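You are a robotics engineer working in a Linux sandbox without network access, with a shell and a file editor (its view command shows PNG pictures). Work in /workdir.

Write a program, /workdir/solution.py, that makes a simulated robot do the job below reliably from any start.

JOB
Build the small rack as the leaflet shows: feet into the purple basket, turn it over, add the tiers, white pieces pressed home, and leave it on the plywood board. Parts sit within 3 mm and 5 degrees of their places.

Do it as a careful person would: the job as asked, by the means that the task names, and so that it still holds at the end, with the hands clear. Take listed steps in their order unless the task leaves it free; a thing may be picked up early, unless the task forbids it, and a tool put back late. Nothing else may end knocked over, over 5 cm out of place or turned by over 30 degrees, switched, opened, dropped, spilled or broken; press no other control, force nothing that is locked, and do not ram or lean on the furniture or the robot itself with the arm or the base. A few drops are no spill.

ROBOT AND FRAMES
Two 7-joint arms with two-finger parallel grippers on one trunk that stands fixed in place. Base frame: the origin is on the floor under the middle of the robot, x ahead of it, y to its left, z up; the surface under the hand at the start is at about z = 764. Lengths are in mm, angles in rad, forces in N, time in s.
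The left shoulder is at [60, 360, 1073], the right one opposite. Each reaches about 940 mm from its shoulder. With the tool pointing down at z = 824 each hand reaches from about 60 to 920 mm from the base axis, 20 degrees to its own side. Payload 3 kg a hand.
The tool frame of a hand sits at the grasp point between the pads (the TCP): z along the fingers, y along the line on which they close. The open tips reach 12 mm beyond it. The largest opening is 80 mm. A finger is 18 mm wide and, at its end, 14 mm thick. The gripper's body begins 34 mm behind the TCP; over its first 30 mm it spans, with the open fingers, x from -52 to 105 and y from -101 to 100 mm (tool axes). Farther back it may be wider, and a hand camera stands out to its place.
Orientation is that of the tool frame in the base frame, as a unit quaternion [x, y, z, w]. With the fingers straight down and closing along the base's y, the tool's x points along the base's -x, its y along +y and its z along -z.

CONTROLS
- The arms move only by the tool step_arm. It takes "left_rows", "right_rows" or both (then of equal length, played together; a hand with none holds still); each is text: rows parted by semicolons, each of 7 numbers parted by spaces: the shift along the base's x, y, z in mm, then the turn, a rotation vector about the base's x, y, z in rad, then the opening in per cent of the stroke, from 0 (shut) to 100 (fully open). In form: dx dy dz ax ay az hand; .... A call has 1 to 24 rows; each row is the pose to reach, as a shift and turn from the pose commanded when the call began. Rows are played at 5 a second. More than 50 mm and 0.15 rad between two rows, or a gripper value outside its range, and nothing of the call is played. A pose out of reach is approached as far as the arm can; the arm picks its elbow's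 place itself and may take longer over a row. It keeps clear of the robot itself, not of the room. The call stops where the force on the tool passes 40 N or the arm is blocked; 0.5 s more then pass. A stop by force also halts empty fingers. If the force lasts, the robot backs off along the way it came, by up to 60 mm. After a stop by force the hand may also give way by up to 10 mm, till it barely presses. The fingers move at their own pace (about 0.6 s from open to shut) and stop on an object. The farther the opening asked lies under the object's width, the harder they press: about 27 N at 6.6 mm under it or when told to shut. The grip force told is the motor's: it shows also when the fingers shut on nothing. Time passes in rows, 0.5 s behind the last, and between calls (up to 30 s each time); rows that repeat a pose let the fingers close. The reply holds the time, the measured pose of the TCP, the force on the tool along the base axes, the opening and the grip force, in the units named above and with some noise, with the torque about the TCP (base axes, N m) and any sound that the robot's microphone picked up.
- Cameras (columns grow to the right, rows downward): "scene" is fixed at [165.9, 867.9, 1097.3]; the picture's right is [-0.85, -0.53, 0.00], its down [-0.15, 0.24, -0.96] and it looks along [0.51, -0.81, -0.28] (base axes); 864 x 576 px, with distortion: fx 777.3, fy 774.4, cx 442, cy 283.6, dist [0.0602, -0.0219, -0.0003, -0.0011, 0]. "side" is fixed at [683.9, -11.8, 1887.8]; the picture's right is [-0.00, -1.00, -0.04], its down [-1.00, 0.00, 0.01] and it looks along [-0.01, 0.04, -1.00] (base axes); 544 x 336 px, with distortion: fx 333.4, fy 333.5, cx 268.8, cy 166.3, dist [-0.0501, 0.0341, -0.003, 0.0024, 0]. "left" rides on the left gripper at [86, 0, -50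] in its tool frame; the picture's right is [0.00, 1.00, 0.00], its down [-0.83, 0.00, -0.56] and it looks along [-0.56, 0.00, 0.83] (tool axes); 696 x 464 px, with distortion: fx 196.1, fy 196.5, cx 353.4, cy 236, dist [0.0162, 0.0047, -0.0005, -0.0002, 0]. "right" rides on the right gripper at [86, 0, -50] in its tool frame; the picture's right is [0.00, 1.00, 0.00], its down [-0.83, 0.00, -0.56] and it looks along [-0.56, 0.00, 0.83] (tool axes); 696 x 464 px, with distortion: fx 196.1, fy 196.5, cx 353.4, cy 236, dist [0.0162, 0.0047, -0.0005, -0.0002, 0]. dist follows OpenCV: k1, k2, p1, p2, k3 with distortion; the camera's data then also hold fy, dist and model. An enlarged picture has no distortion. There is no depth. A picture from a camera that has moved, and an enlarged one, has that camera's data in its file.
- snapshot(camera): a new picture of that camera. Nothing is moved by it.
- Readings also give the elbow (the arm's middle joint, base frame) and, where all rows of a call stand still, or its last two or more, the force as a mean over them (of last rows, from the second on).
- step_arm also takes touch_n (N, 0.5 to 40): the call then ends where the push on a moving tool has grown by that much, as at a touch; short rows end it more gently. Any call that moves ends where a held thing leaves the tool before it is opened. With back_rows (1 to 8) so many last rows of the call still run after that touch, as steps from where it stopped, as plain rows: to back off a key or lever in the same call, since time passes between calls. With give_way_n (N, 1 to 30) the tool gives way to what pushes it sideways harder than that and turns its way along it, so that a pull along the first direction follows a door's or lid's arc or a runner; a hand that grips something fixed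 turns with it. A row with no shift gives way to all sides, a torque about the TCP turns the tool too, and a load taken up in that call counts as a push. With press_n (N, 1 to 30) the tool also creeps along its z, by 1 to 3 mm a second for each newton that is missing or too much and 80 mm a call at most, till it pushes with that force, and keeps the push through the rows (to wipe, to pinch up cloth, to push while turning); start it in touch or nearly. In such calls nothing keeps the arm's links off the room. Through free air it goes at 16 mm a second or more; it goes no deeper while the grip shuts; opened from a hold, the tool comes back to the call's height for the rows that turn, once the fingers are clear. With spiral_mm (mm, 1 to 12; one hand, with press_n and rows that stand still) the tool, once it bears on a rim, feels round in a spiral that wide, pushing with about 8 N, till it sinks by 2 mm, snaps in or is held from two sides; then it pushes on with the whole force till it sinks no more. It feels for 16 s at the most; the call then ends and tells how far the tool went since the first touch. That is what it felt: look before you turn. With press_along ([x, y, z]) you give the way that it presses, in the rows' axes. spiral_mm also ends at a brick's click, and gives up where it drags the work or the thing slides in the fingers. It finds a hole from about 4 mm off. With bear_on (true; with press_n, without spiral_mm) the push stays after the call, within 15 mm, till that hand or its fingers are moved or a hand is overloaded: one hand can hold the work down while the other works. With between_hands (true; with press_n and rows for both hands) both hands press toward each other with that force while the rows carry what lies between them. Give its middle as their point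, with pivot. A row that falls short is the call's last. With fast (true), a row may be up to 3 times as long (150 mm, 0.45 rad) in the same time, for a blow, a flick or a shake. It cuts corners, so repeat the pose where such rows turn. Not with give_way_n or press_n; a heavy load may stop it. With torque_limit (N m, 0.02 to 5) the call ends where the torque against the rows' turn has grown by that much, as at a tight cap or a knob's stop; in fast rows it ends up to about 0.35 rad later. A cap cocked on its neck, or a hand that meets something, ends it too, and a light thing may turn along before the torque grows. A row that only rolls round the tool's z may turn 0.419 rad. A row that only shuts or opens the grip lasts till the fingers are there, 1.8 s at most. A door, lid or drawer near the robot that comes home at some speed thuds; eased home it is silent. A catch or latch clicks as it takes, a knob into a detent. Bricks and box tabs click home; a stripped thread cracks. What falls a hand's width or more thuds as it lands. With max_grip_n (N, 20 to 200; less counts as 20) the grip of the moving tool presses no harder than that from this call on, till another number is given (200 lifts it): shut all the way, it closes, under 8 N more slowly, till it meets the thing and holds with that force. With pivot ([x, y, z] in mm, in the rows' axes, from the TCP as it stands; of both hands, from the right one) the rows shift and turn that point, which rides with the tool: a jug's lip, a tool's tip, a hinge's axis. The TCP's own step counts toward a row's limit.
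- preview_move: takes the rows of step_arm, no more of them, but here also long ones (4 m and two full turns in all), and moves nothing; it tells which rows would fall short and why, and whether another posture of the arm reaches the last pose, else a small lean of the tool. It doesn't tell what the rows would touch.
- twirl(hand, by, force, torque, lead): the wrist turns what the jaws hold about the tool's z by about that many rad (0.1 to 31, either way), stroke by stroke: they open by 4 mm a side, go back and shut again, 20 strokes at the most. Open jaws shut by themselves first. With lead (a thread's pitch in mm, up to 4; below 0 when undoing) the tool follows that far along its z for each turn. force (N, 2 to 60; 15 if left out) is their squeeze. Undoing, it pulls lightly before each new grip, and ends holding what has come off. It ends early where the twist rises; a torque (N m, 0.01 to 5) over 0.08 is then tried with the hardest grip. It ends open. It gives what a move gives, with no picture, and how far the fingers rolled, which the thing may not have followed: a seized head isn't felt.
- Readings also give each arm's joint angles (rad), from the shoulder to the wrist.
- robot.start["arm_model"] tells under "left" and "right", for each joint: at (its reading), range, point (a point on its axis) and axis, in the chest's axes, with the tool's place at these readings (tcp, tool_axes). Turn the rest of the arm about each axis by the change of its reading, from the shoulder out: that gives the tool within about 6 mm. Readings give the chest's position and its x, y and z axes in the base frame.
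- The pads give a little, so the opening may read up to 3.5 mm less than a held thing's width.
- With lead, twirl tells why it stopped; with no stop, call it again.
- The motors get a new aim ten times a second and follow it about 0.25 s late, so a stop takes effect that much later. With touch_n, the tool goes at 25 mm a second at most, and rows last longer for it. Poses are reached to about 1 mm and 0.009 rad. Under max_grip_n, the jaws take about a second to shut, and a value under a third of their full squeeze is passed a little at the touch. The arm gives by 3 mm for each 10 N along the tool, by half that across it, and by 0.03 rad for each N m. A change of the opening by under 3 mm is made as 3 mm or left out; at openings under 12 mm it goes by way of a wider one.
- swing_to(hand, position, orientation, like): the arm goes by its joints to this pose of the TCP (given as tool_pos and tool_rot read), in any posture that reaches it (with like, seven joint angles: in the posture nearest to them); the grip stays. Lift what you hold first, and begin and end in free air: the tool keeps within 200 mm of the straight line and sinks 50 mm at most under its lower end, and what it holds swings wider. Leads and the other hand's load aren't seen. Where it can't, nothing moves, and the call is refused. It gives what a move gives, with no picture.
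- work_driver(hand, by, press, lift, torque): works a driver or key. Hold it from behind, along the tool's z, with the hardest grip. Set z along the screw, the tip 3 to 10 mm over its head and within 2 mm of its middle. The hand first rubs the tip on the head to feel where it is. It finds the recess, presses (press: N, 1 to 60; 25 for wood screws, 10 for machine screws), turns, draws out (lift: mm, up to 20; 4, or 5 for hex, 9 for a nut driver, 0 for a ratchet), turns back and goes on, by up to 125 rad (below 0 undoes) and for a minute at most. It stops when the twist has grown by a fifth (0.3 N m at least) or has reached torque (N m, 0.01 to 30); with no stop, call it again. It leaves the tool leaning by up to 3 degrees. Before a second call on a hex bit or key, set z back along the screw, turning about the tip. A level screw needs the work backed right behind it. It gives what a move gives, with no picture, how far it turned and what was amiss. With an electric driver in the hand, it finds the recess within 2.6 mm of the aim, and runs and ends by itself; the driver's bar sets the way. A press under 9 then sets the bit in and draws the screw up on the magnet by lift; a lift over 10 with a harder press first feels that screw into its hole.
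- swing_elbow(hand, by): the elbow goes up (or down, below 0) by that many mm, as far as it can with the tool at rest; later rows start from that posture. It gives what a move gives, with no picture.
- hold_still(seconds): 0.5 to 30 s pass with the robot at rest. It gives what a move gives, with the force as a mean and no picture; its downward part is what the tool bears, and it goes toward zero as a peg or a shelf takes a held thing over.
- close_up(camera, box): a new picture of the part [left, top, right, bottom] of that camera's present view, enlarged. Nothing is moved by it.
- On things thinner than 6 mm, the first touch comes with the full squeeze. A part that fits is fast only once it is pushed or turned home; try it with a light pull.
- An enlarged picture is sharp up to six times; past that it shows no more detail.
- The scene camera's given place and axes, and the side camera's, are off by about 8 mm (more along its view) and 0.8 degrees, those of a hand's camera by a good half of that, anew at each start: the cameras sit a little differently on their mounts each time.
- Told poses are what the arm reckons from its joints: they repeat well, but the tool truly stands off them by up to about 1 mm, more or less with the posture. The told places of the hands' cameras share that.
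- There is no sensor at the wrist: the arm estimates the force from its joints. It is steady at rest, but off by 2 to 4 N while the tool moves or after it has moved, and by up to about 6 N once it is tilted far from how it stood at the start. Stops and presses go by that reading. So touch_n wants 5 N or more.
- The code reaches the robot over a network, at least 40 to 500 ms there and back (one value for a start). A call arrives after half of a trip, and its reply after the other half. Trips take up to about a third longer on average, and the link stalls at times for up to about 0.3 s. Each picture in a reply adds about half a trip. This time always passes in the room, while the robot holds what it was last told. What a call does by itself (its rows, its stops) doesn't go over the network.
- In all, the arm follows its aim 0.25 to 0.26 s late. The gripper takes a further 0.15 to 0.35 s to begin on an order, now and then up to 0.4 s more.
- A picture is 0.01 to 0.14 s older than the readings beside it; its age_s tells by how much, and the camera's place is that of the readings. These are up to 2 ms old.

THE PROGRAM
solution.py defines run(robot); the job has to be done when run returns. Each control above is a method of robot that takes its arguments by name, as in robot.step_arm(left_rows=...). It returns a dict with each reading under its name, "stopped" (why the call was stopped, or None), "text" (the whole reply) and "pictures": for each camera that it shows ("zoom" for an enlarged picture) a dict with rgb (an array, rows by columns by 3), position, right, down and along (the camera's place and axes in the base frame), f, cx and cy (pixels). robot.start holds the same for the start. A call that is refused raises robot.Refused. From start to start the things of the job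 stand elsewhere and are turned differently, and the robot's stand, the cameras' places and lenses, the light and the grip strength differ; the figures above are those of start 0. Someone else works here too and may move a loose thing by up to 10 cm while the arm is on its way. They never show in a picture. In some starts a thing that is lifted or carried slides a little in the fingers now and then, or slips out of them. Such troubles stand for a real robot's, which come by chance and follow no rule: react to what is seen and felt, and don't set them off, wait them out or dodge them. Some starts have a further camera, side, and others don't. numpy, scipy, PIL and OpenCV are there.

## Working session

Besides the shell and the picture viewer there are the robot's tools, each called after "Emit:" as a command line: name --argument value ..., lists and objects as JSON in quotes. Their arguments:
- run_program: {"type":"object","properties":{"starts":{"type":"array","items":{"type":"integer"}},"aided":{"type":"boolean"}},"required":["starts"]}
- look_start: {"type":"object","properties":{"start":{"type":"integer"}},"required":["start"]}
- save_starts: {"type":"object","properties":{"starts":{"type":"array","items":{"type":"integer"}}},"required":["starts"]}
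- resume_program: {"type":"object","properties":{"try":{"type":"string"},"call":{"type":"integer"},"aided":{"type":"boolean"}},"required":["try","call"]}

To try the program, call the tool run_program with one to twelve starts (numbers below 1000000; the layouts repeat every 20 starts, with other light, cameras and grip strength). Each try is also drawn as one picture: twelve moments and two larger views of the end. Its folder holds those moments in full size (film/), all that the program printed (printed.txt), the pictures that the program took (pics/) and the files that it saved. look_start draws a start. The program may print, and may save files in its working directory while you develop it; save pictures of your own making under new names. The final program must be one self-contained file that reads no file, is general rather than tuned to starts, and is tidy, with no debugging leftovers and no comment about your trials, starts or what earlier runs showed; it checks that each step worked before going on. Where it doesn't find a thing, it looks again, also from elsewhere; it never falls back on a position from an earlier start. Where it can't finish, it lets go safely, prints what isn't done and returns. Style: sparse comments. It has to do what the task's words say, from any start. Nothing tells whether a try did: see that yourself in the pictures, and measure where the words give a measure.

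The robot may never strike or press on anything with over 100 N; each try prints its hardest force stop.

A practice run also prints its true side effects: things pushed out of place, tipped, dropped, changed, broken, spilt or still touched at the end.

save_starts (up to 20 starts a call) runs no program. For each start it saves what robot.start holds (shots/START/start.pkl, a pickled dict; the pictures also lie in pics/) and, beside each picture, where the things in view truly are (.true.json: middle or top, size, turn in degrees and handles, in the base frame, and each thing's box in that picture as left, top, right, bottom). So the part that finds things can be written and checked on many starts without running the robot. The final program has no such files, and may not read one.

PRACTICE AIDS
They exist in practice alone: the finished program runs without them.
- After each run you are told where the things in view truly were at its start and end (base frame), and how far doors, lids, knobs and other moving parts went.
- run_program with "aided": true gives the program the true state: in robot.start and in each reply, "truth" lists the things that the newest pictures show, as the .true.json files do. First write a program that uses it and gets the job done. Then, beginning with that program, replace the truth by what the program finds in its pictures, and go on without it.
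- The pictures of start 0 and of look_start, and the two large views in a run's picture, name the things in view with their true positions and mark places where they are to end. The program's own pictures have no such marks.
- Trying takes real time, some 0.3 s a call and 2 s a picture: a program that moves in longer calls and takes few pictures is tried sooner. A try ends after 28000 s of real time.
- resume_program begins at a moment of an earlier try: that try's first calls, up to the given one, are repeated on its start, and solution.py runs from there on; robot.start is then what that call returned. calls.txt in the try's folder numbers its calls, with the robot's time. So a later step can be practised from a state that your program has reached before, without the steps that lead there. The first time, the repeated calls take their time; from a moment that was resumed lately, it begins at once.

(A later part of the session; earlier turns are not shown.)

```bash
cd /workdir/dev; cat d_arms.py e_room.py f_bench.py
```

```text
# ---------------------------------------------------------------- arms and cameras

HANDS = ("left", "right")
SIDE = {"left": 1, "right": -1}
OTHER = {"left": "right", "right": "left"}
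UPPER_ARM, FOREARM, WRIST_OFFSET, TOOL_LENGTH, REACH = 326.0, 393.0, 88.0, 207.0, 703.0
SHORT = "fell short"


class Trouble(Exception):
    pass


class Arms:
    def __init__(self, robot):
        self.robot = robot
        self.now = dict(robot.start)
        self.aim = self.tools()
        self.opening = {hand: self.gap(hand) for hand in HANDS}
        self.gripping = set()
        self.heard = ""
        chest = np.array(self.now["chest position"])
        self.shoulder = {hand: chest + robot.start["arm_model"][hand]["point"][0] for hand in HANDS}
        self.lenses = {name: Lens(picture, self.tool(name) if name in HANDS else None)
                       for name, picture in robot.start["pictures"].items()}

    def tool(self, hand):
        return pose(self.now[hand + "_tool_pos"], Rotation.from_quat(self.now[hand + "_tool_rot"]).as_matrix())

    def tools(self):
        return {hand: self.tool(hand) for hand in HANDS}

    def gap(self, hand):
        return self.now[hand + "_finger_gap"]

    def force(self, hand):
        return np.array(self.now[hand + "_contact_force"])

    def wrist(self, hand, T):
        hub = T[:3, 3] - TOOL_LENGTH * T[:3, 2]
        back = self.shoulder[hand] - hub
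        return hub + WRIST_OFFSET * unit(back - (back @ T[:3, 2]) * T[:3, 2])

    def stretch(self, hand, T):
        return np.linalg.norm(self.wrist(hand, T) - self.shoulder[hand])

    def forearm(self, hand, T):
        """Where wrist and elbow are for this tool pose, with the elbow up."""
        wrist = self.wrist(hand, T)
        span = min(np.linalg.norm(self.shoulder[hand] - wrist), UPPER_ARM + FOREARM - 1)
        along = unit(self.shoulder[hand] - wrist)
        ahead = (span ** 2 + FOREARM ** 2 - UPPER_ARM ** 2) / (2 * span)
        return wrist, wrist + ahead * along + np.sqrt(max(FOREARM ** 2 - ahead ** 2, 0)) * unit(EZ - along[2] * along)

    def wrist_angles(self, hand, T):
        """Rough roll, bend and twist of the wrist at this tool pose, in degrees."""
        wrist, elbow = self.forearm(hand, T)
        away = wrist - self.shoulder[hand]
        pitch = min(np.degrees(np.arcsin(np.clip((elbow[2] - wrist[2]) / FOREARM, -1, 1))) + 12, 50)
        R = turn("y", -90 - pitch) @ turn("z", -np.degrees(np.arctan2(away[1], away[0]))) @ T
        return np.degrees([np.arctan2(R[1, 2], R[0, 2]), np.arccos(np.clip(R[2, 2], -1, 1)),
                           -SIDE[hand] * np.arctan2(R[2, 1], -R[2, 0])])

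    def strain(self, hand, T):
        """How awkward this tool pose is for the arm; infinite where it can't be taken."""
        stretch, (roll, bend, twisted) = self.stretch(hand, T), self.wrist_angles(hand, T)
        if not (230 < stretch < REACH and abs(roll) < 130 and bend < 150 and -165 < twisted < 105):
            return np.inf
        return (stretch / 20 + max(0.0, stretch - 660) ** 2 / 50 + max(0.0, 340 - stretch) ** 2 / 400
                + (twisted / 30) ** 2 + (roll / 45) ** 2 + max(0.0, 25 - bend) / 2)

    def note(self, reply):
        self.now.update({key: value for key, value in reply.items() if key != "pictures"})
        self.heard += " ".join(line for line in reply["text"].split("\n") if line.startswith("heard"))
        return reply

    def row(self, hand, T):
        offset = np.r_[T[:3, 3] - self.aim[hand][:3, 3], rotvec(T @ inv(self.aim[hand]))]
        return "%.2f %.2f %.2f %.5f %.5f %.5f %.1f" % (*offset, np.clip(self.opening[hand] / 0.8, 0, 100))

    def play(self, hand, *path, step=45.0, swing=8.0, rest=1, pushing=False, **options):
        """Moves the hand along the path; returns why the move was stopped, or None."""
        rows = subdivide(self.aim[hand], list(path), step, swing) + [path[-1]] * rest
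        size = int(np.ceil(len(rows) / np.ceil(len(rows) / 21)))
        for k in range(0, len(rows), size):
            text = ";".join(self.row(hand, T) for T in rows[k:k + size])
            stopped = self.note(self.robot.step_arm(**{hand + "_rows": text}, **options))["stopped"]
            self.aim[hand] = rows[k:k + size][-1]
            TRACE(self, hand)
            if not (stopped or pushing or np.less(apart(self.aim[hand], self.tool(hand)), (4, 2)).all()):
                stopped = "the %s arm %s" % (hand, SHORT)
            if stopped:
                self.aim[hand] = self.tool(hand)
            self.check_grips()
            if stopped:
                return stopped
        return None

    def move(self, hand, *path, **options):
        stopped = self.play(hand, *path, **options)
        if stopped:
            raise Trouble(stopped)

    def check_grips(self):
        for hand in HANDS:
            if hand in self.gripping and self.gap(hand) < 1.5:
                self.gripping.remove(hand)
                raise Trouble("the %s hand holds nothing" % hand)

    def jaws(self, hand, opening):
        self.gripping.discard(hand)
        self.opening[hand] = opening
        self.play(hand, self.aim[hand], pushing=True, rest=2)

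    def grip(self, hand):
        self.jaws(hand, 0)
        self.gripping.add(hand)
        self.check_grips()

    def raise_elbow(self, hand):
        self.note(self.robot.swing_elbow(hand=hand, by=200))
        self.aim[hand] = self.tool(hand)

    def view_of(self, camera, picture):
        return View(picture, self.lenses[camera], self.tools(), {hand: self.gap(hand) for hand in HANDS})

    def snapshot(self, camera):
        return self.view_of(camera, self.robot.snapshot(camera=camera)["pictures"][camera])

    def close_up(self, hand, points, most=4.0):
        """An enlarged picture that takes in these points, as far as the hand's camera sees them."""
        lens = self.lenses[hand]
        uv = np.clip(pixels(lens.picture, apply(inv(self.tool(hand) @ lens.mount @ lens.fix), points)), 0, lens.size)
        part = 1.15 * ((uv.max(0) - uv.min(0)) / lens.size).max()
        if part > 0.9:
            return self.snapshot(hand)
        half = lens.size / 2 * max(part, 1 / most)
        middle = np.clip((uv.max(0) + uv.min(0)) / 2, half, lens.size - half)
        frame = [round(float(v), 1) for v in np.r_[middle - half, middle + half]]
        return self.view_of(hand, self.robot.close_up(camera=hand, box=frame)["pictures"]["zoom"])

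    def viewpoint(self, hand, target, distance, facing):
        """Tool pose of this attitude whose camera looks straight at the target."""
        camera = facing @ self.lenses[hand].mount
        return pose(np.asarray(target) - distance * camera[:3, 2] - camera[:3, 3]) @ facing


# ---------------------------------------------------------------- keeping clear

HEADROOM = 20.0
HOUSING = [((-32, 32), (-102, 102), (-110, -34)), ((-56, -32), (-20, 20), (-85, -46)),
           ((74, 113), (-20, 20), (-84, -49)), ((32, 74), (-6, 6), (-98, -70)), ((-50, 50), (-50, 50), (-270, -110))]
HOUSING_POINTS = np.vstack([lattice(*spans, pitch=22) for spans in HOUSING])
ARM_GIRTH = 65 * unit(lattice(*[(-1, 1)] * 3, pitch=1))


def finger_boxes(opening):
    return [((-half, half), sorted((j * opening / 2, j * (opening / 2 + thick))), zs)
            for j in (-1, 1) for half, thick, zs in ((9, 14, (-10, 12)), (10, 21, (-22, -10)), (11, 28, (-34, -22)))]


def hand_points(opening):
    return np.vstack([HOUSING_POINTS] + [lattice(*spans, pitch=10) for spans in finger_boxes(opening)])


def in_the_way(points, opening, finger_margin, housing_margin):
    """Whether the hand meets any of these points, given in its frame, as it comes in along its fingers."""
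    x, y, z = points[(points[:, 2] < 12 + finger_margin) & (np.abs(points[:, :2]).max(1) < 125)].T
    for boxes, margin in ((finger_boxes(opening), finger_margin), (HOUSING, housing_margin)):
        for xs, ys, zs in boxes:
            if ((x > xs[0] - margin) & (x < xs[1] + margin) & (y > ys[0] - margin) & (y < ys[1] + margin)
                    & (z < zs[1] + margin)).any():
                return True
    return False


def roof(need):
    """The lowest concave curve over these values, and the indices of its corners."""
    hull = [0]
    for k in range(1, len(need)):
        while len(hull) > 1 and ((need[hull[-1]] - need[hull[-2]]) * (k - hull[-2])
                                 <= (need[k] - need[hull[-2]]) * (hull[-1] - hull[-2])):
            hull.pop()
        hull.append(k)
    return np.interp(np.arange(len(need)), hull, need[hull]), hull


class Relief:
    """Heights of what stands on the table."""

    chart = Chart((600, 0), (600, 1100), 4.0)

    def __init__(self, ground, bodies, margin):
        heights = np.zeros(self.chart.shape, np.float32)
        for hull in sorted((h for body in bodies for h in body.hulls()), key=lambda h: h[:, 2].max()):
            self.chart.fill(heights, hull, float(hull[:, 2].max()))
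        size = 2 * int(np.ceil(margin / self.chart.cell)) + 1
        self.heights = cv2.dilate(np.maximum(heights, np.float32(ground)),
                                  cv2.getStructuringElement(cv2.MORPH_ELLIPSE, (size, size)))

    def clearance(self, points):
        cells = np.clip(np.round(self.chart.cells(points)), 0, np.subtract(self.chart.shape[::-1], 1)).astype(int)
        return (points[:, 2] - self.heights[cells[:, 1], cells[:, 0]]).min()

    @classmethod
    def ground(cls, board, pieces=()):
        """The board with the pieces' stands; it rises behind and beside the board, where other things may be."""
        outside, stands = np.ones(cls.chart.shape, np.uint8), np.zeros(cls.chart.shape, np.float32)
        framed = np.add(BOARD, 30)
        cls.chart.fill(outside, np.vstack([box(*framed, board), box(*framed, shift(x=-800) @ board)]), 0)
        for piece in pieces:
            cls.chart.fill(stands, box(142, 44, piece.T), piece.T[2, 3])
        slope = np.minimum(1.4 * cls.chart.cell * cv2.distanceTransform(outside, cv2.DIST_L2, 3), 280)
        return np.maximum(board[2, 3] + slope, cv2.morphologyEx(stands, cv2.MORPH_CLOSE, np.ones((9, 9), np.uint8)))


def route(start, goal, clearance):
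    """Waypoints that go up, over whatever lies between, and straight down to the goal."""
    poses = [start] + subdivide(start, [goal], 12.0, 4.0)
    lift, corners = roof(np.array([max(0.0, HEADROOM - clearance(T)) for T in poses]))
    path = [shift(z=lift[k]) @ poses[k] for k in corners]
    return path[0 if lift[0] else 1:] + ([goal] if lift[-1] else [])


# ---------------------------------------------------------------- knowing where things are

TABLE = 764.0
BOARD_THICKNESS, STAND_HEIGHT = 8.0, 12.0
COLOURS = ("purple", "pink", "blue")
PIECES = {"foot": 2, "side": 4, "handle": 2}
STANDING = (4, 3, 1.5, 1, 0.5, 2)
# yaw, tilt, roll, distance, sideways shift
CALIBRATION_VIEWS = [(0, -10, 0, 330, 0), (0, -5, 0, 200, 0), (0, 12, 0, 250, -90), (55, -5, 0, 230, 0),
                     (15, -25, 20, 230, 0), (-15, -25, -20, 230, 0), (-55, -5, 0, 230, 0), (0, 0, 0, 240, 110)]


def attitude(yaw=0.0, tilt=0.0, roll=0.0):
    """The tool pointing down, tilted forward, rolled sideways and turned about the vertical."""
    return turn("z", yaw) @ turn("x", roll) @ turn("y", -tilt) @ DOWN


def levelled(T):
    return pose(T[:3, 3]) @ turn("z", heading(T)) @ turn("x", 180 * (T[2, 2] < 0))


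def align_lens(lens, views, sightings):
    """Sets the lens's mount so that the poses found in single views agree; returns the common pose."""
    marks = lattice((-90, 90), (-60, 60), (-40, 0), pitch=180)
    seen = [apply(inv(view.T) @ T, marks) for view, T in zip(views, sightings)]

    def misses(v):
        world = apply(sightings[0] @ twist(v[:6]), marks)
        errors = [apply(view.told @ twist(v[6:]), points) - world for view, points in zip(views, seen)]
        return np.r_[np.ravel(errors), v[6:] / np.r_[4, 4, 4, 0.008, 0.008, 0.008]]

    v = least_squares(misses, np.zeros(12), loss="soft_l1", x_scale=np.tile([1, 1, 1, 0.005, 0.005, 0.005], 2)).x
    lens.fix = twist(v[6:])
    return sightings[0] @ twist(v[:6])


class Bench:
    """What stands on the board, and how the hands get about and look at it."""

    def __init__(self, robot):
        self.arms = Arms(robot)
        self.board = None
        self.ground = TABLE + 200
        self.things = []

    @property
    def level(self):
        return TABLE + BOARD_THICKNESS if self.board is None else self.board[2, 3]

    def named(self, name):
        return [thing for thing in self.things if thing.name == name]

    def load(self, hand):
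        return next((thing for thing in self.things if thing.hand == hand), None)

    def rests(self):
        return [shift(z=self.level + TUB), shift(z=self.level) @ turn("x", 180)]

    def relief(self, margin, skip=()):
        return Relief(self.ground, [b for b in self.things if b.hand is None and not b.lost and b not in skip], margin)

    def clearance(self, hand, relief, points=None):
        """Function that tells how high the arm and its load pass over the relief at a tool pose."""
        if points is None:
            fingers = finger_points(max(self.arms.gap(hand), self.arms.opening[hand]))
            points = np.vstack([GRIPPER, fingers] + [bulk(b) for b in self.things if b.hand == hand])
        return lambda T: relief.clearance(np.vstack([apply(T, points), forearm_points(self.arms.shoulder[hand], T)]))

    def travel(self, hand, goal):
        self.arms.move(hand, *route(self.arms.aim[hand], goal, self.clearance(hand, self.relief(16))))

    def park(self, hand):
        spot = shift(380, 0.5 * self.board[1, 3] + SIDE[hand] * 450, self.level + 400) @ DOWN
        if apart(self.arms.aim[hand], spot)[0] > 10:
            self.travel(hand, spot)
            self.arms.raise_elbow(hand)

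    def peer(self, hand, target, distance, facing, aside=0.0):
        """Takes the hand's camera as near to this view of the target as reach and room allow."""
        T = self.arms.viewpoint(hand, target, distance, facing) @ shift(y=aside)
        clearance = self.clearance(hand, self.relief(16))
        for _ in range(40):
            T = shift(z=max(0.0, HEADROOM + 1 - clearance(T))) @ T
            if self.arms.stretch(hand, T) < REACH - 30:
                break
            T = shift(*15 * unit(self.arms.shoulder[hand][:2] - T[:2, 3])) @ T
        self.travel(hand, T)

    def look(self, hand, *bodies):
        return self.arms.close_up(hand, np.vstack([body.corners(self.arms.tools()) for body in bodies]))

    def overview(self):
        """Finds the board, and the baskets roughly; the hands look from elsewhere while that fails."""
        arms = self.arms
        views = {name: SEEN(name, arms.view_of(name, picture)) for name, picture in arms.robot.start["pictures"].items()}
        for spot in ((600, 200), (500, 400), (700, 150), (450, 170), None):
            own = [views[hand] for hand in HANDS]
            for purple, _ in find_basket(list(views.values()), "purple", (600, 0), (400, 800), self.rests())[:1]:
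                board, clearness = find_board(own, purple[:3, 3], self.level)
                guesses = {colour: find_basket(own, colour, board[:3, 3], (330, 580), self.rests())
                           for colour in COLOURS}
                LOG("overview", show(board), clearness, {c: [round(float(q[1]), 2) for q in g] for c, g in guesses.items()})
                if clearness > 0.5 and all(found and found[0][1] > 0.58 for found in guesses.values()):
                    self.board = board
                    self.things = [Body(SHAPES["basket"], found[0][0], name=colour) for colour, found in guesses.items()]
                    self.ground = np.maximum(Relief.surroundings(board), self.level + 100)
                    return
            if spot is None:
                raise Trouble("the board with its three baskets was not found")
            for hand in HANDS:
                self.peer(hand, (spot[0], SIDE[hand] * spot[1], TABLE), 400, attitude(tilt=-10))
            views = {name: arms.snapshot(name) for name in views}

    def spot_basket(self, views, basket, reach):
        """Finds a loose basket near its last place, upright or not; returns its match."""
        trials = [(0.0, basket.T)]
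        for rest in self.rests():
            for T, _ in find_basket(views, basket.name, basket.T[:3, 3], reach, [rest])[:1]:
                trial = Body(basket.members, T)
                offsets = grid(x=(8, 2), y=(8, 2), z=(8, 4), rz=(4, 2))
                trials.append((locate(views, trial, [], offsets, (5, 5, 6, 1, 1, 2), 1.5), trial.T))
        share, basket.T = max(trials, key=lambda trial: trial[0])
        LOG("spot", basket.name, show(basket.T), [round(float(t[0]), 2) for t in trials])
        return share

    def calibrate(self, hand):
        """Measures how the hand's camera sits on its mount, by looking at a basket from several sides."""
        lens = self.arms.lenses[hand]
        basket = min(self.things, key=lambda b: np.linalg.norm(b.T[:2, 3] - self.arms.shoulder[hand][:2]))
        views, sightings = [], []
        for yaw, tilt, roll, distance, aside in CALIBRATION_VIEWS * 3:
            self.peer(hand, basket.corners().mean(0), distance, attitude(yaw, tilt, roll), aside)
            view, trial = self.look(hand, basket), Body(basket.members, basket.T)
            share = locate([view], trial, [], grid(x=(12, 2), y=(12, 2), z=(9, 3), rz=(3, 1.5)), (5, 5, 6, 1, 1, 2), 1.5)
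            LOG("calibrate", hand, show(trial.T), share)
            if share < 0.7:
                views, sightings = [], []
                self.spot_basket([self.arms.snapshot(hand)], basket, 150)
                continue
            views.append(view)
            sightings.append(trial.T)
            basket.T = sightings[0]
            if len(views) == len(CALIBRATION_VIEWS):
                basket.T = levelled(align_lens(lens, views, sightings))
                share = match(fit(views, [basket], [(5, 5, 5, 0.05, 0.05, 2)], lenses=[lens], widths=(2.5, 1.5, 1, 1)))
                LOG("calibrated", hand, show(basket.T), share, (untwist(lens.fix) * np.r_[1, 1, 1, 1e3, 1e3, 1e3]).round(1))
                if share > 0.7:
                    return basket.corners()[:, 2].min()
                views, sightings = [], []
        raise Trouble("the %s camera could not be set right" % hand)

    def sweep(self, hand, yaw):
        """Pictures of this hand's half of the board."""
        spots = sorted(apply(self.board, [(x, 0, 0) for x in (-380, -240, -100, 100, 240, 380)]), key=lambda p: p[1])
        views = []
        for spot in spots[::-SIDE[hand]][:3]:
            self.peer(hand, spot, 330, attitude(yaw, -15))
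            part = lattice((-170, 170), (-170, 170), (0, 100), pitch=400)
            views.append(self.arms.close_up(hand, apply(pose(spot, self.board[:3, :3]), part)))
        return views

    def spot_pieces(self, views):
        """Finds the white pieces that stand in the stands."""
        self.things = [thing for thing in self.things if thing.name not in POST or thing.hand]
        guesses = []
        for T in find_standing(views, self.board, self.level + STAND_HEIGHT):
            trials = [Body(SHAPES[kind], T, name=kind) for kind in POST]
            offsets = grid(x=(30, 2), y=(1.5, 1.5), rz=(3, 1.5))
            shares = [locate(views, trial, self.things, offsets, STANDING, 1.5, 2) for trial in trials]
            LOG("piece", show(T), np.round(shares, 2))
            if max(shares) > 0.6:
                guesses.append(trials[np.argmax(shares)])
        for piece in guesses:
            share = match(fit(views, [piece], [STANDING], self.things + guesses))
            LOG("piece", piece.name, show(piece.T), share)
            if share > 0.7:
                self.things.append(piece)

    def survey(self):
        self.overview()
        views, levels = [], []
        for hand in HANDS:
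            self.park(OTHER[hand])
            levels.append(self.calibrate(hand))
            views += self.sweep(hand, 0)
        self.board[2, 3] = np.mean(levels)
        for yaw in (25, -25, None):
            sure = all([self.spot_basket(views, self.named(colour)[0], 150) > 0.6 for colour in COLOURS])
            self.spot_pieces(views)
            if sure and all(len(self.named(kind)) == count for kind, count in PIECES.items()):
                break
            if yaw is None:
                raise Trouble("not all parts of the rack were found")
            views = []
            for hand in HANDS:
                self.park(OTHER[hand])
                views += self.sweep(hand, yaw)
        self.board = find_board(views, self.board[:3, 3], self.level)[0]
        LOG("board", show(self.board))
        self.ground = Relief.surroundings(self.board)
        for kind in POST:
            for piece in self.named(kind):
                stand = np.zeros_like(self.ground)
                self.ground = np.maximum(self.ground, Relief.chart.fill(stand, box(150, 64, piece.T), piece.T[2, 3]))
```

```bash
cd /workdir/dev; cat g_build.py dbg.py load.py dry.py mock.py sheet.py
```

```text
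# ---------------------------------------------------------------- building the rack

TIER = POST["side"] + BOSS
STANCE = BOSS + POST["foot"]
GRIP_DEPTH = {"foot": 0.0, "side": 3.5, "handle": 5.0}
HALF_TURN = turn("z", 180)
UNREACHABLE = 1e4
IN_RAIL_GRIP, IN_WALL_GRIP, ON_BOARD = (4, 1, 4, 3, 5, 1), (3, 3, 3, 6, 3, 3), (4, 4, 1, 0.3, 0.3, 2)


def end_places(z, flipped=False):
    return [shift(end * SOCKET_X, 0, z) @ turn("x", 180 * flipped) @ turn("z", -90) for end in (1, -1)]


# What goes onto the purple basket, in the leaflet's order, and where in that basket's frame.
PLAN = ([("foot", place) for place in end_places(-BOSS, True)]
        + [("side", place) for place in end_places(0)] + [("pink", shift(z=TIER))]
        + [("side", place) for place in end_places(TIER)] + [("blue", shift(z=2 * TIER))]
        + [("handle", place) for place in end_places(2 * TIER)])


def grips(name):
    """Tool poses in the thing's frame, with how far each leans."""
    if name in POST:
        return [(shift(z=RAIL[name] - GRIP_DEPTH[name] + 0.1 * tilt) @ turn("z", yaw) @ attitude(tilt=tilt), tilt)
                for yaw in (0, 180) for tilt in (0, 7, 14, 21, 28)]
    return [(shift(0, wall * 55.5, -8) @ turn("x", -9 * wall) @ attitude(yaw), 0) for wall in (-1, 1) for yaw in (0, 180)]


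class Builder(Bench):
    def __init__(self, robot):
        super().__init__(robot)
        self.rack = None
        self.todo = list(range(len(PLAN)))
        self.carrying = self.unchecked = None

    def effort(self, hand, T, clearance, rise):
        """How awkward this tool pose is, with room to rise from it; infinite where it can't be taken."""
        stretch = max(self.arms.stretch(hand, shift(z=z) @ T) for z in (0, rise))
        twisted = self.arms.twist_of_wrist(hand, T)
        if stretch > REACH or not -150 < twisted < 108 or clearance(T) < 3:
            return np.inf
        return stretch / 20 + max(0.0, stretch - 660) ** 2 / 50 + (twisted / 30) ** 2

    def easiest(self, thing, target, relief, allowed=lambda hand, grip: True):
        """The easiest way to take the thing, and to bring it to the target: effort, hand and grip."""
        options = [(UNREACHABLE, None, None)]
        for hand in HANDS:
            clearance = self.clearance(hand, relief, GRIPPER)
            for grip, tilt in self.holds(thing):
                cost = self.effort(hand, thing.T @ grip, clearance, 110) + 0.6 * tilt
                if target is not None and cost < np.inf:
                    cost += min(self.effort(hand, T @ grip, clearance, 50) for T in (target, target @ HALF_TURN))
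                if allowed(hand, grip):
                    options.append((cost, hand, grip))
        return min(options, key=lambda option: option[0])

    def choose(self):
        """The step to do next, with its part, hand and grip; parts are shared out over all their places."""
        name, relief = PLAN[self.todo[0]][0], self.relief(6)
        steps, parts = [step for step in self.todo if PLAN[step][0] == name], self.named(name)
        ways = [[self.easiest(part, self.rack.T @ PLAN[step][1], relief) for part in parts] for step in steps]
        costs = np.array([[way[0] for way in row] for row in ways]).reshape(len(steps), len(parts))
        now = [np.isclose(PLAN[step][1][2, 3], PLAN[steps[0]][1][2, 3]) for step in steps]
        pairs = [(i, j) for i, j in zip(*linear_sum_assignment(costs)) if now[i] and costs[i, j] < UNREACHABLE]
        if not pairs:
            raise Trouble("no hand can get at a %s part" % name)
        i, j = min(pairs, key=lambda pair: costs[pair])
        return steps[i], parts[j], *ways[i][j][1:]

    def holds(self, thing):
        if thing is self.rack:
            return [(place @ shift(z=-1) @ grip, tilt) for _, place in thing.members[1:3] for grip, tilt in grips("foot")]
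        return grips(thing.name)

    def confirm(self, view, thing):
        """Refines the pose of a thing that should stand where it was last seen."""
        before = thing.T
        spread = STANDING if thing.name in POST else ON_BOARD
        share = locate([view], thing, self.things, grid(x=(8, 1.3), y=(8, 1.3), rz=(4, 1.3)), spread)
        LOG("confirm", thing.name, show(thing.T), share, view.name)
        DRAW(view, [thing], self.things, thing.name)
        if share < 0.6:
            thing.T, thing.lost = before, True
            raise Trouble("the %s part is not where it was" % thing.name)

    def check_hold(self, hand):
        if self.arms.gap(hand) < 1.5:
            raise Trouble("the %s hand holds nothing" % hand)

    def confirm_held(self, view, thing):
        """Measures how the thing sits in the fingers."""
        self.check_hold(thing.hand)
        before = thing.T
        if thing.name in POST:
            share = locate([view], thing, self.things, grid(x=(4, 1), y=(2, 1), z=(4, 2), rx=(3, 1.5), ry=(4, 2)), IN_RAIL_GRIP)
        else:
            share = locate([view], thing, self.things, grid(x=(3, 3), y=(4, 2), z=(8, 2), rx=(8, 2), ry=(4, 2)), IN_WALL_GRIP, 1.5)
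        if share < 0.75:
            LOG("held first", thing.name, show(inv(before) @ thing.T), share, view.name)
            first, thing.T = thing.T, before
            wide = grid(x=(16, 2), z=(14, 2), ry=(20, 2.5), rx=(4, 4)) if thing.name in POST else grid(x=(15, 3), y=(3, 3), z=(15, 3), rx=(12, 3), ry=(16, 4))
            again = locate([view], thing, self.things, wide, IN_RAIL_GRIP if thing.name in POST else IN_WALL_GRIP, 2.0, 5)
            share, thing.T = max((share, first), (again, thing.T), key=lambda t: t[0])
        LOG("held", thing.name, show(inv(before) @ thing.T), share, view.name)
        DRAW(view, [thing], self.things, "held")
        if share < 0.55:
            thing.T = before
            raise Trouble("the %s part was not made out in the hand" % thing.name)

    def pick(self, hand, thing, grip):
        arms = self.arms
        LOG("PICK", hand, thing.name, show(thing.T @ grip @ DOWN), arms.stretch(hand, thing.T @ grip), arms.now["t"])
        self.park(OTHER[hand])
        arms.opening[hand] = 24 if thing is self.rack else 30 if thing.name in POST else 38
        self.travel(hand, thing.T @ grip @ shift(z=-42))
        self.confirm(self.look(hand, thing), thing)
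        arms.move(hand, thing.T @ grip @ shift(z=-24), rest=0)
        arms.move(hand, thing.T @ grip, step=6, touch_n=10)
        arms.jaws(hand, 0)
        self.check_hold(hand)
        LOG("gap", arms.gap(hand))
        thing.T, thing.hand = inv(arms.tool(hand)) @ thing.T, hand
        arms.move(hand, shift(z=16) @ arms.aim[hand], step=6)

    def let_go(self, hand, opening):
        arms, thing = self.arms, self.load(hand)
        if thing:
            thing.T, thing.hand = arms.tool(hand) @ thing.T, None
        arms.jaws(hand, opening)
        arms.move(hand, arms.aim[hand] @ shift(z=-42), step=15)

    def push(self, hand, home, limit):
        """Pushes down towards this tool pose till it snaps home or resists; returns the height that is left."""
        arms = self.arms
        arms.heard, idle = "", arms.force(hand)[2]
        arms.move(hand, shift(z=9) @ home, step=2.5, loaded=True)
        for _ in range(16):
            off, force = arms.tool(hand)[:3, 3] - home[:3, 3], arms.force(hand)[2] - idle
            LOG("  push", off.round(1), arms.force(hand).round(0), arms.heard)
            if force > (limit if off[2] < 8.5 else 10) or off[2] < -4 or ("snap" in arms.heard and off[2] < 1 and force > 12):
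                break
            down = np.clip((limit + 1.5 - force) * 0.55, 1, 4)
            if arms.play({hand: [shift(*-0.8 * off[:2], -down) @ arms.aim[hand]]}, step=2, loaded=True):
                break
        arms.play({hand: [arms.tool(hand)]}, step=8, loaded=True)
        return off[2]

    def seat(self, hand, thing, step):
        """Sets the held thing into its place on the rack."""
        arms, rack = self.arms, self.rack
        clearance = self.clearance(hand, self.relief(6), GRIPPER)
        place = min((PLAN[step][1], PLAN[step][1] @ HALF_TURN),
                    key=lambda T: min(self.effort(hand, rack.T @ T @ inv(thing.T), clearance, 50), UNREACHABLE)
                    + apart(rack.T @ T @ inv(thing.T), arms.aim[hand])[1] / 30)

        def home():
            return rack.T @ place @ inv(thing.T)

        LOG("SEAT", hand, step, show(home() @ DOWN), arms.stretch(hand, home()), arms.now["t"])
        # A basket hides the rack from the hand's camera unless it is held to one side.
        aside = np.zeros(2) if thing.name in POST else 65 * unit((rack.T[:2, 3] - home()[:2, 3]))
        self.travel(hand, shift(*aside, 45 + 8 * aside.any()) @ home())
        for first, height in ((True, 17), (False, 14)):
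            view = self.look(hand, thing, Body(SHAPES["basket"], rack.T @ shift(z=max(place[2, 3] // TIER * TIER - 1, 0))))
            self.confirm_held(view, thing)
            if first or not aside.any():
                self.confirm(view, rack)
            if first and aside.any():
                arms.move(hand, shift(z=48) @ home(), step=25, rest=0)
            arms.move(hand, shift(z=height) @ home(), step=12)
        left = self.push(hand, home(), 32 if thing.name in POST else 10)
        if left > 8:
            arms.move(hand, shift(z=30) @ arms.aim[hand], step=10)
            raise Trouble("the %s part did not go into its place" % thing.name)
        self.let_go(hand, 18 if thing.name in POST else 30)

    def gaps_at_corners(self, view, part, place):
        """How high each of the part's pegs or sockets stands over its place, and how far it is off sideways."""
        rack, spread = self.rack, (2, 2, 4, 3, 3, 1)
        part.T = rack.T @ place
        locate([view], part, self.things, grid(z=(10, 2), ry=(4, 2), rx=(3, 3)), spread)
        tally = fit([view], [part, rack], [spread, ON_BOARD], self.things)
        LOG("misfit", part.name, show(inv(rack.T @ place) @ part.T), match(tally[0]), match(tally[1]), view.name)
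        DRAW(view, [part, rack], self.things, "misfit")
        if min(match(tally[0]), match(tally[1])) < 0.55:
            raise Trouble("the %s part is not seen in its place" % part.name)
        joints = box(2 * SOCKET_Y, 0) if part.name in POST else box(2 * SOCKET_X, 2 * SOCKET_Y)
        off = apply(inv(rack.T @ place) @ part.T, joints) - joints
        return joints, off[:, 2], np.linalg.norm(off[:, :2], axis=1).max()

    def press(self, hand, spot):
        """Presses on this spot, a pose with its x along a rail or rim, with shut fingers."""
        clearance = self.clearance(hand, self.relief(6), GRIPPER)
        home = min((spot @ shift(z=12 + 0.1 * tilt) @ attitude(yaw, tilt) for yaw in (0, 180) for tilt in (0, 10, 20)),
                   key=lambda T: min(self.effort(hand, T, clearance, 40), UNREACHABLE) + lean(T @ DOWN))
        self.arms.opening[hand] = 0
        self.travel(hand, shift(z=25) @ home)
        self.push(hand, home, 34)
        self.arms.opening[hand] = 24
        self.arms.move(hand, shift(z=40) @ home, step=15)

    def secure(self):
        """Sees that the part that was set in last is home, pressing it further if need be."""
        step, part, hand = self.unchecked
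        place = PLAN[step][1]
        for last in (False, False, True):
            joints, heights, aside = self.gaps_at_corners(self.look(hand, part, self.rack), part, place)
            if heights.max() < 2.0 and aside < 2.5:
                break
            if last or heights.max() > PEG - 1:
                raise Trouble("the %s part is not home" % part.name)
            high = joints[heights.argmax()]
            if part.name in POST:
                self.press(hand, self.rack.T @ place @ shift(high[0] * 0.4 * (np.ptp(heights) > 1.5 and part.name != "handle"), 0, RAIL[part.name]))
            else:
                self.press(hand, self.rack.T @ place @ shift(x=high[0]) @ turn("z", 90))
        self.things.remove(part)
        self.rack.members.append((part.members[0][0], place))
        self.todo.remove(step)
        self.unchecked = None

    def add_part(self):
        if self.carrying is None:
            step, part, hand, grip = self.choose()
            self.pick(hand, part, grip)
            self.carrying = step, part, hand
        step, part, hand = self.carrying
        self.seat(hand, part, step)
        self.carrying, self.unchecked = None, self.carrying

    def site(self):
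        """A free spot on the board, handy for both arms, as the pose of the rack standing there."""
        relief, spots = self.relief(30, [self.rack]), []
        footprint = lattice((-62, 62), (-95, 95), (self.level + STAND_HEIGHT + 4,) * 2)
        for x, y, _ in apply(self.board, lattice((-BOARD[0] / 2, BOARD[0] / 2), (-BOARD[1] / 2, BOARD[1] / 2), (0, 0), pitch=10)):
            points = footprint + (x, y, 0)
            on_board = np.all(np.abs(apply(inv(self.board), points)[:, :2]) < np.array(BOARD) / 2 - 22)
            if on_board and relief.clearance(points) > 0:
                top = shift(x, y, self.level + 350) @ DOWN
                gap = min(np.linalg.norm(b.T[:2, 3] - (x, y)) for b in self.things if b is not self.rack)
                spots.append((max(self.arms.stretch(hand, top) for hand in HANDS) - 1.5 * min(gap, 230), x, y))
        if not spots:
            raise Trouble("there is no room on the board")
        return shift(*min(spots)[1:], self.level + STANCE) @ turn("z", 90)

    def turn_over(self):
        """One hand lifts the basket by a foot and lets it hang; the other takes its rim and stands it up."""
        arms, rack, site = self.arms, self.rack, self.site()
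        _, giver, grip = self.easiest(rack, None, self.relief(6), lambda hand, G: hand == "left" and inv(G)[1, 3] > 0)
        taker = OTHER[giver]
        self.pick(giver, rack, grip)
        arms.move(giver, shift(z=110) @ arms.aim[giver])
        foot_end = np.sign(grip[0, 3])
        hanging = pose((site[0, 3] - 20, site[1, 3] - SIDE[giver] * 50, self.level + 265),
                       np.array([foot_end * EZ, -SIDE[giver] * foot_end * EX, -SIDE[giver] * EY]).T)
        LOG("hang", np.linalg.det(hanging), show(hanging @ grip @ DOWN), show(site))
        self.travel(giver, hanging @ grip)
        rim = min((G for G, _ in grips("purple")), key=lambda G: (hanging @ G)[0, 3] - 50 * (hanging @ G)[2, 0])
        arms.opening[taker] = 40
        self.travel(taker, hanging @ rim @ shift(z=-130))
        self.confirm_held(self.look(taker, rack), rack)
        arms.move(taker, arms.tool(giver) @ rack.T @ rim @ shift(z=-40))
        self.confirm_held(self.look(taker, rack), rack)
        arms.move(taker, arms.tool(giver) @ rack.T @ rim, step=8, touch_n=10)
        arms.jaws(taker, 0)
        self.check_hold(taker)
        arms.jaws(giver, 30)
        rack.T, rack.hand = inv(arms.tool(taker)) @ arms.tool(giver) @ rack.T, taker
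        arms.move(giver, arms.aim[giver] @ shift(z=-90))
        self.park(giver)
        site = min((site, site @ HALF_TURN), key=lambda T: apart(T @ inv(rack.T), arms.aim[taker])[1])
        self.travel(taker, shift(z=50) @ site @ inv(rack.T))
        self.confirm_held(self.look(taker, rack), rack)
        arms.move(taker, shift(z=8) @ site @ inv(rack.T), step=20)
        LOG("set down", arms.play({taker: [shift(z=-5) @ site @ inv(rack.T)]}, step=2, touch_n=5), show(arms.tool(taker) @ rack.T))
        self.let_go(taker, 30)
        rack.T = site
        self.confirm(self.look(taker, rack), rack)

    def refind(self, thing):
        """Looks for a basket, or the rack, around its last place and then farther off."""
        free = [hand for hand in HANDS if not self.load(hand)]
        for yaw, reach in ((0, 170), (35, 250), (-35, 500)):
            hand = min(free, key=lambda h: np.linalg.norm(self.arms.shoulder[h][:2] - thing.T[:2, 3]))
            self.park(OTHER[hand])
            self.peer(hand, np.r_[thing.T[:2, 3], self.level], 400, attitude(yaw, -15))
            if self.spot_basket([self.arms.snapshot(hand)], thing, reach) > 0.5:
                self.peer(hand, thing.corners().mean(0), 260, attitude(yaw, -15))
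                if self.spot_basket([self.look(hand, thing)], thing, 20) > 0.7:
                    thing.lost = False
                    return
        raise Trouble("the %s part was not found again" % thing.name)

    def recover(self):
        arms = self.arms
        for hand in HANDS:
            thing = self.load(hand)
            if thing and arms.gap(hand) < 1.5:
                thing.T, thing.hand, thing.lost = arms.tool(hand) @ thing.T, None, True
                self.carrying = None
                LOG("DROPPED", thing.name, show(thing.T), arms.heard)
                if thing.name in POST or thing is self.rack:
                    raise SystemExit
            if not self.load(hand) and arms.opening[hand] < 20:
                arms.jaws(hand, 24)
        for hand in HANDS:
            if self.load(hand):
                self.park(hand)
        for thing in self.things:
            if thing.lost:
                self.refind(thing)

    def advance(self):
        if self.unchecked:
            self.secure()
        elif PLAN[self.todo[0]][0] != "foot" and (self.rack.hand or self.rack.T[2, 2] < 0):
            self.turn_over()
        else:
            self.add_part()

    def build(self):
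        self.survey()
        self.rack = self.named("purple")[0]
        troubles, upset = 0, False
        while self.todo:
            try:
                if upset:
                    self.recover()
                upset = False
                self.advance()
            except Trouble as trouble:
                print("Trouble:", trouble)
                LOG("TROUBLE", trouble, self.arms.heard)
                for camera in self.arms.lenses:
                    self.arms.snapshot(camera)
                troubles, upset = troubles + 1, True
                if troubles > 4:
                    raise
        for hand in HANDS:
            self.park(hand)


def run(robot):
    builder = Builder(robot)
    STATE(builder)
    try:
        builder.build()
    except (Trouble, SystemExit):
        print("not done")
    print("end", builder.arms.now["t"], round(time.time() - T00))
def overlay(view,bodies,others=(),scale=1.5):
    im=cv2.resize(view.picture['rgb'][...,::-1],None,fx=scale,fy=scale,interpolation=cv2.INTER_CUBIC)
    for b in bodies:
        pts,n=view.visible_edges(b,list(bodies)+list(others))
        if len(pts)==0: continue
        uv=view.project(apply(b.world(view.tools),pts)); pl,st=view.contrast(uv,n,3)
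        ok=((np.abs(pl)<1.3)&(st>0.15)).any(1)
        for a,g in zip(uv,ok): cv2.circle(im,tuple(int(v) for v in ((a+.5)*scale-.5)*16),int(13*scale),(0,255,0) if g else (0,0,255),-1,cv2.LINE_AA,4)
    return im
def show(T):
    e=Rotation.from_matrix(T[:3,:3]).as_euler('ZYX',degrees=True)
    return '[%.1f %.1f %.1f | %.1f %.1f %.1f]'%(*T[:3,3],*e)
import pickle,time,os
NV=[0]; T00=time.time(); LOGF=[]; KEPT={}; BUILDER=[]
def LOG(*a):
    if not LOGF: LOGF.append(open('log.txt','w',buffering=1))
    print(*[round(float(x),2) if isinstance(x,(float,np.floating)) else x for x in a],file=LOGF[0])
def TRACE(a,h,r):
    extra=[l for l in r['text'].split('\n') if l and not l.startswith(('left_','right_','chest','t:','left joints','right joints'))]
    e=a.tool(h)[:3,3]-a.aim[h][:3,3]; an=np.degrees(rotvec(a.tool(h)@inv(a.aim[h])))
    LOG('      #%d t%.0f %s p%s e%s a%s F%s gap%.1f st%.0f q%s'%(a.robot._n-1,r['t'],h[0],np.round(r[h+'_tool_pos']),e.round(1),an.round(1),np.round(r[h+'_contact_force']),r[h+'_finger_gap'],a.stretch(h,a.tool(h)),np.round(r[h+'_joint angles'],1)),'EXTRA %s'%extra if extra else '')
def SEEN(cam,v):
    NV[0]+=1; v.name='v%03d_%s'%(NV[0],cam)
    things=[(b.name,b.T,b.hand,[([k for k in SHAPES if SHAPES[k] is s][0],p) for s,p in b.members]) for b in BUILDER[0].things] if BUILDER else []
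    pickle.dump(dict(picture=v.picture,tools=v.tools,gaps=v.gaps,cam=cam,fix=v.lens.fix,gains=v.lens.gains,things=things),open(v.name+'.pkl','wb'))
    return v
def DRAW(v,bodies,others=(),tag=''):
    cv2.imwrite(v.name+'_'+tag+'.jpg',overlay(v,bodies,others,1.25))
def KEEP(**k): KEPT.update(k)
def STATE(b): BUILDER[:]=[b]
np.set_printoptions(suppress=True,linewidth=200)
import pickle,sys,json,glob,os
for f in ('a_geom','b_shapes','b_models','c_vision','c2_find','c3_fallen','d_arms','e_room','f_bench','g_build','dbg'):
    exec(open('/workdir/dev/%s.py'%f).read())
def loadview(path,lens=None):
    d=pickle.load(open(path,'rb'))
    if lens is None:
        lens=Lens(d['picture']); lens.fix=d['fix']; lens.gains=d.get('gains',lens.gains)
    v=View(d['picture'],lens,d['tools'],d['gaps']); v.name=os.path.basename(path)[:-4]; v.cam=d['cam']
    v.things=[Body([(SHAPES[k],p) for k,p in m],T,h,n) for n,T,h,m in d.get('things',[])]
    return v
class FakeRobot:
    def __init__(s,n): s.start=pickle.load(open('/workdir/shots/%d/start.pkl'%n,'rb'))
BOARDS={0:(685,60),1:(585,110),2:(635,210),3:(635,160),5:(635,160),6:(635,160),9:(635,160),4:(585,210),8:(585,210),7:(535,260),10:(735,210),11:(585,60),12:(685,210),18:(685,210),13:(635,110),14:(585,160),15:(585,160),16:(735,110),17:(685,160),19:(685,160)}
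def true_bodies(n):
    x,y=BOARDS[n%20]; B=SHAPES['basket']
    d={'purple':Body(B,shift(x+20,y,772)@turn('z',90)@turn('x',180)),'pink':Body(B,shift(x-88,y+275,818)@turn('z',90)),'blue':Body(B,shift(x-88,y-275,818)@turn('z',90))}
    for k,dy in (('foot',175),('handle',235),('side',295),('side',355)):
        for s in (1,-1): d['%s%d'%(k,dy*s)]=Body(SHAPES[k],shift(x+80,y+dy*s,784),name=k)
    return d
def start_views(n):
    r=FakeRobot(n); a=Arms(r)
    return a,{c:a.view_of(c,p) for c,p in r.start['pictures'].items()}
# kinematic dry run: perception is replaced by the true layout
exec(open('/workdir/dev/load.py').read())
exec(open('/workdir/dev/mock.py').read().split("os.makedirs")[0])
os.makedirs('/workdir/tmp/mock',exist_ok=True); os.chdir('/workdir/tmp/mock')
def DRAW(*a): pass
def SEEN(c,v): v.name=''; return v
def locate(*a,**k): return 1.0
def fit(v,b,*a,**k): return np.ones((len(b),len(v),2))*100
WORST=[0]; PICKS=[]
_play=Arms.play
def play(s,paths,**k):
    for h,p in paths.items():
        WORST[0]=max(WORST[0],max(s.stretch(h,T) for T in subdivide(s.aim[h],list(p),20,5)))
        s.robot.now[h+'_finger_gap']=max(5,s.opening[h])
    return _play(s,paths,**k)
Arms.play=play
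Arms.close_up=lambda s,c,p: type('V',(),dict(name=''))()
_pick=Builder.pick
def pick(s,h,t,g):
    PICKS.append('%s%s%+d/%d'%(h[0].upper(),t.name[:2],t.T[1,3]-s.board[1,3],lean(t.T@g@DOWN))); _pick(s,h,t,g)
Builder.pick=pick
def survey(s):
    s.board=shift(*BOARDS[n],772)@turn('z',90); s.things=[]
    for k,b in true_bodies(n).items():
        b.name=b.name or k; s.things.append(b)
    s.ground=Relief.surroundings(s.board)
    for kind in POST:
        for piece in s.named(kind): s.ground=np.maximum(s.ground,Relief.chart.fill(np.zeros_like(s.ground),box(150,64,piece.T),piece.T[2,3]))
Builder.survey=survey
for n in map(int,sys.argv[1:]):
    WORST[0]=0; PICKS.clear(); b=Builder(Robot(n)); t=time.time()
    try: b.build()
    except Trouble as e: print('TROUBLE',e)
    print(n,BOARDS[n],'site',(b.rack.T[:2,3]-BOARDS[n]).round(),'worst %.0f'%WORST[0],' '.join(PICKS),'t%.0f'%(time.time()-t))
import pickle,sys,runpy,numpy as np,os
from scipy.spatial.transform import Rotation as Ro
class Robot:
    class Refused(Exception): pass
    def __init__(s,n):
        s.start=pickle.load(open('/workdir/shots/%d/start.pkl'%n,'rb')); s.now={k:v for k,v in s.start.items() if k!='pictures'}; s._n=0
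    def rep(s): s._n+=1; return dict(s.now,text='',stopped=None,pictures={})
    def step_arm(s,**k):
        for h in ('left','right'):
            if h+'_rows' in k:
                r=np.array([[float(x) for x in q.split()] for q in k[h+'_rows'].split(';')]); assert len(r)<=24
                s.now[h+'_tool_pos']=list(np.array(s.now[h+'_tool_pos'])+r[-1,:3]); s.now[h+'_tool_rot']=list((Ro.from_rotvec(r[-1,3:6])*Ro.from_quat(s.now[h+'_tool_rot'])).as_quat())
        return s.rep()
    def swing_elbow(s,**k): return s.rep()
    def snapshot(s,camera): return dict(s.rep(),pictures={camera:s.start['pictures'][camera]})
    def close_up(s,camera,box): return dict(s.rep(),pictures={'zoom':s.start['pictures'][camera]})
os.makedirs('/workdir/tmp/mock',exist_ok=True); os.chdir('/workdir/tmp/mock')
runpy.run_path('/workdir/solution.py')['run'](Robot(int(sys.argv[1])))
import pickle,sys,cv2,numpy as np
out,cols,scale=sys.argv[1],int(sys.argv[2]),float(sys.argv[3]); ims=[]
for p in sys.argv[4:]:
    im=pickle.load(open(p,'rb'))['picture']['rgb'][...,::-1].copy(); im=cv2.resize(im,(int(696*scale),int(464*scale)),interpolation=cv2.INTER_AREA)
    cv2.putText(im,'/'.join(p.split('/')[-2:])[4:-4],(4,14),0,0.45,(0,255,255),1); ims.append(im)
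while len(ims)%cols: ims.append(ims[0]*0)
cv2.imwrite(out,np.vstack([np.hstack(ims[i:i+cols]) for i in range(0,len(ims),cols)]))
```

```bash
cd /workdir; sed -n 1,45p dev_v1/e_room.py; grep -h "^gap" runs/012*/log.txt | sort | uniq -c | sort -k3 -n | head -40; python -c "import scipy,cv2,numpy;print(scipy.__version__,cv2.__version__,numpy.__version__)"; ls runs
```

```text
# ---------------------------------------------------------------- keeping clear

REACH, HEADROOM = 703.0, 20.0


def lattice(*spans, pitch=20.0):
    axes = [np.linspace(low, high, int(np.ceil((high - low) / pitch)) + 1) for low, high in spans]
    return np.stack(np.meshgrid(*axes), -1).reshape(-1, 3)


GRIPPER = np.vstack([lattice((-32, 32), (-102, 102), (-110, -34)), lattice((-56, -32), (-20, 20), (-85, -46)),
                     lattice((74, 113), (-20, 20), (-84, -49)), lattice((32, 74), (-6, 6), (-98, -70)),
                     lattice((-50, 50), (-50, 50), (-270, -110), pitch=25)])


def finger_points(opening):
    tips = lattice((-9, 9), (opening / 2, opening / 2 + 14), (-10, 12), pitch=10)
    roots = lattice((-11, 11), (opening / 2, opening / 2 + 27), (-34, -22), pitch=14)
    return np.vstack([tips, roots, tips * [1, -1, 1], roots * [1, -1, 1]])


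def forearm_points(shoulder, T):
    """Points around the wrist and forearm for this tool pose, with the elbow up."""
    hub = T[:3, 3] - 207 * T[:3, 2]
    back = shoulder - hub
    wrist = hub + 88 * unit(back - (back @ T[:3, 2]) * T[:3, 2])
    span = min(np.linalg.norm(shoulder - wrist), 718.0)
    along = unit(shoulder - wrist)
    ahead = (span ** 2 + 393 ** 2 - 326 ** 2) / (2 * span)
    elbow = wrist + ahead * along + np.sqrt(max(393 ** 2 - ahead ** 2, 0)) * unit(EZ - along[2] * along)
    return (np.linspace(wrist, elbow, 8)[:, None] + 65 * unit(lattice(*[(-1, 1)] * 3, pitch=1))).reshape(-1, 3)


def bulk(body):
    """Points that fill the body's box, in the frame that its pose is given in."""
    corners = np.vstack([apply(place, hull) for shape, place in body.members for hull in shape.hulls])
    return apply(body.T, lattice(*zip(corners.min(0), corners.max(0))))


def roof(s, need):
    """The lowest concave curve over these values."""
    hull = [0]
    for k in range(1, len(s)):
      2 gap 4.6
      3 gap 4.8
      1 gap 4.9
     13 gap 5.0
     25 gap 5.1
     10 gap 5.2
      2 gap 5.3
      6 gap 5.4
      2 gap 5.5
      1 gap 5.6
      2 gap 8.8
      2 gap 8.9
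     11 gap 9.0
1.16.1 4.12.0 2.3.5
002_start7
003_start0
004_start0
005_start0
006_start0
007_start0
008_start27
008_start28
008_start30
008_start31
009_start27
009_start28
009_start30
010_start21
011_start21
011_start22
011_start23
011_start30
012_start24
012_start25
012_start26
012_start29
012_start32
012_start33
012_start34
012_start36
013_start1
013_start13
013_start2
```

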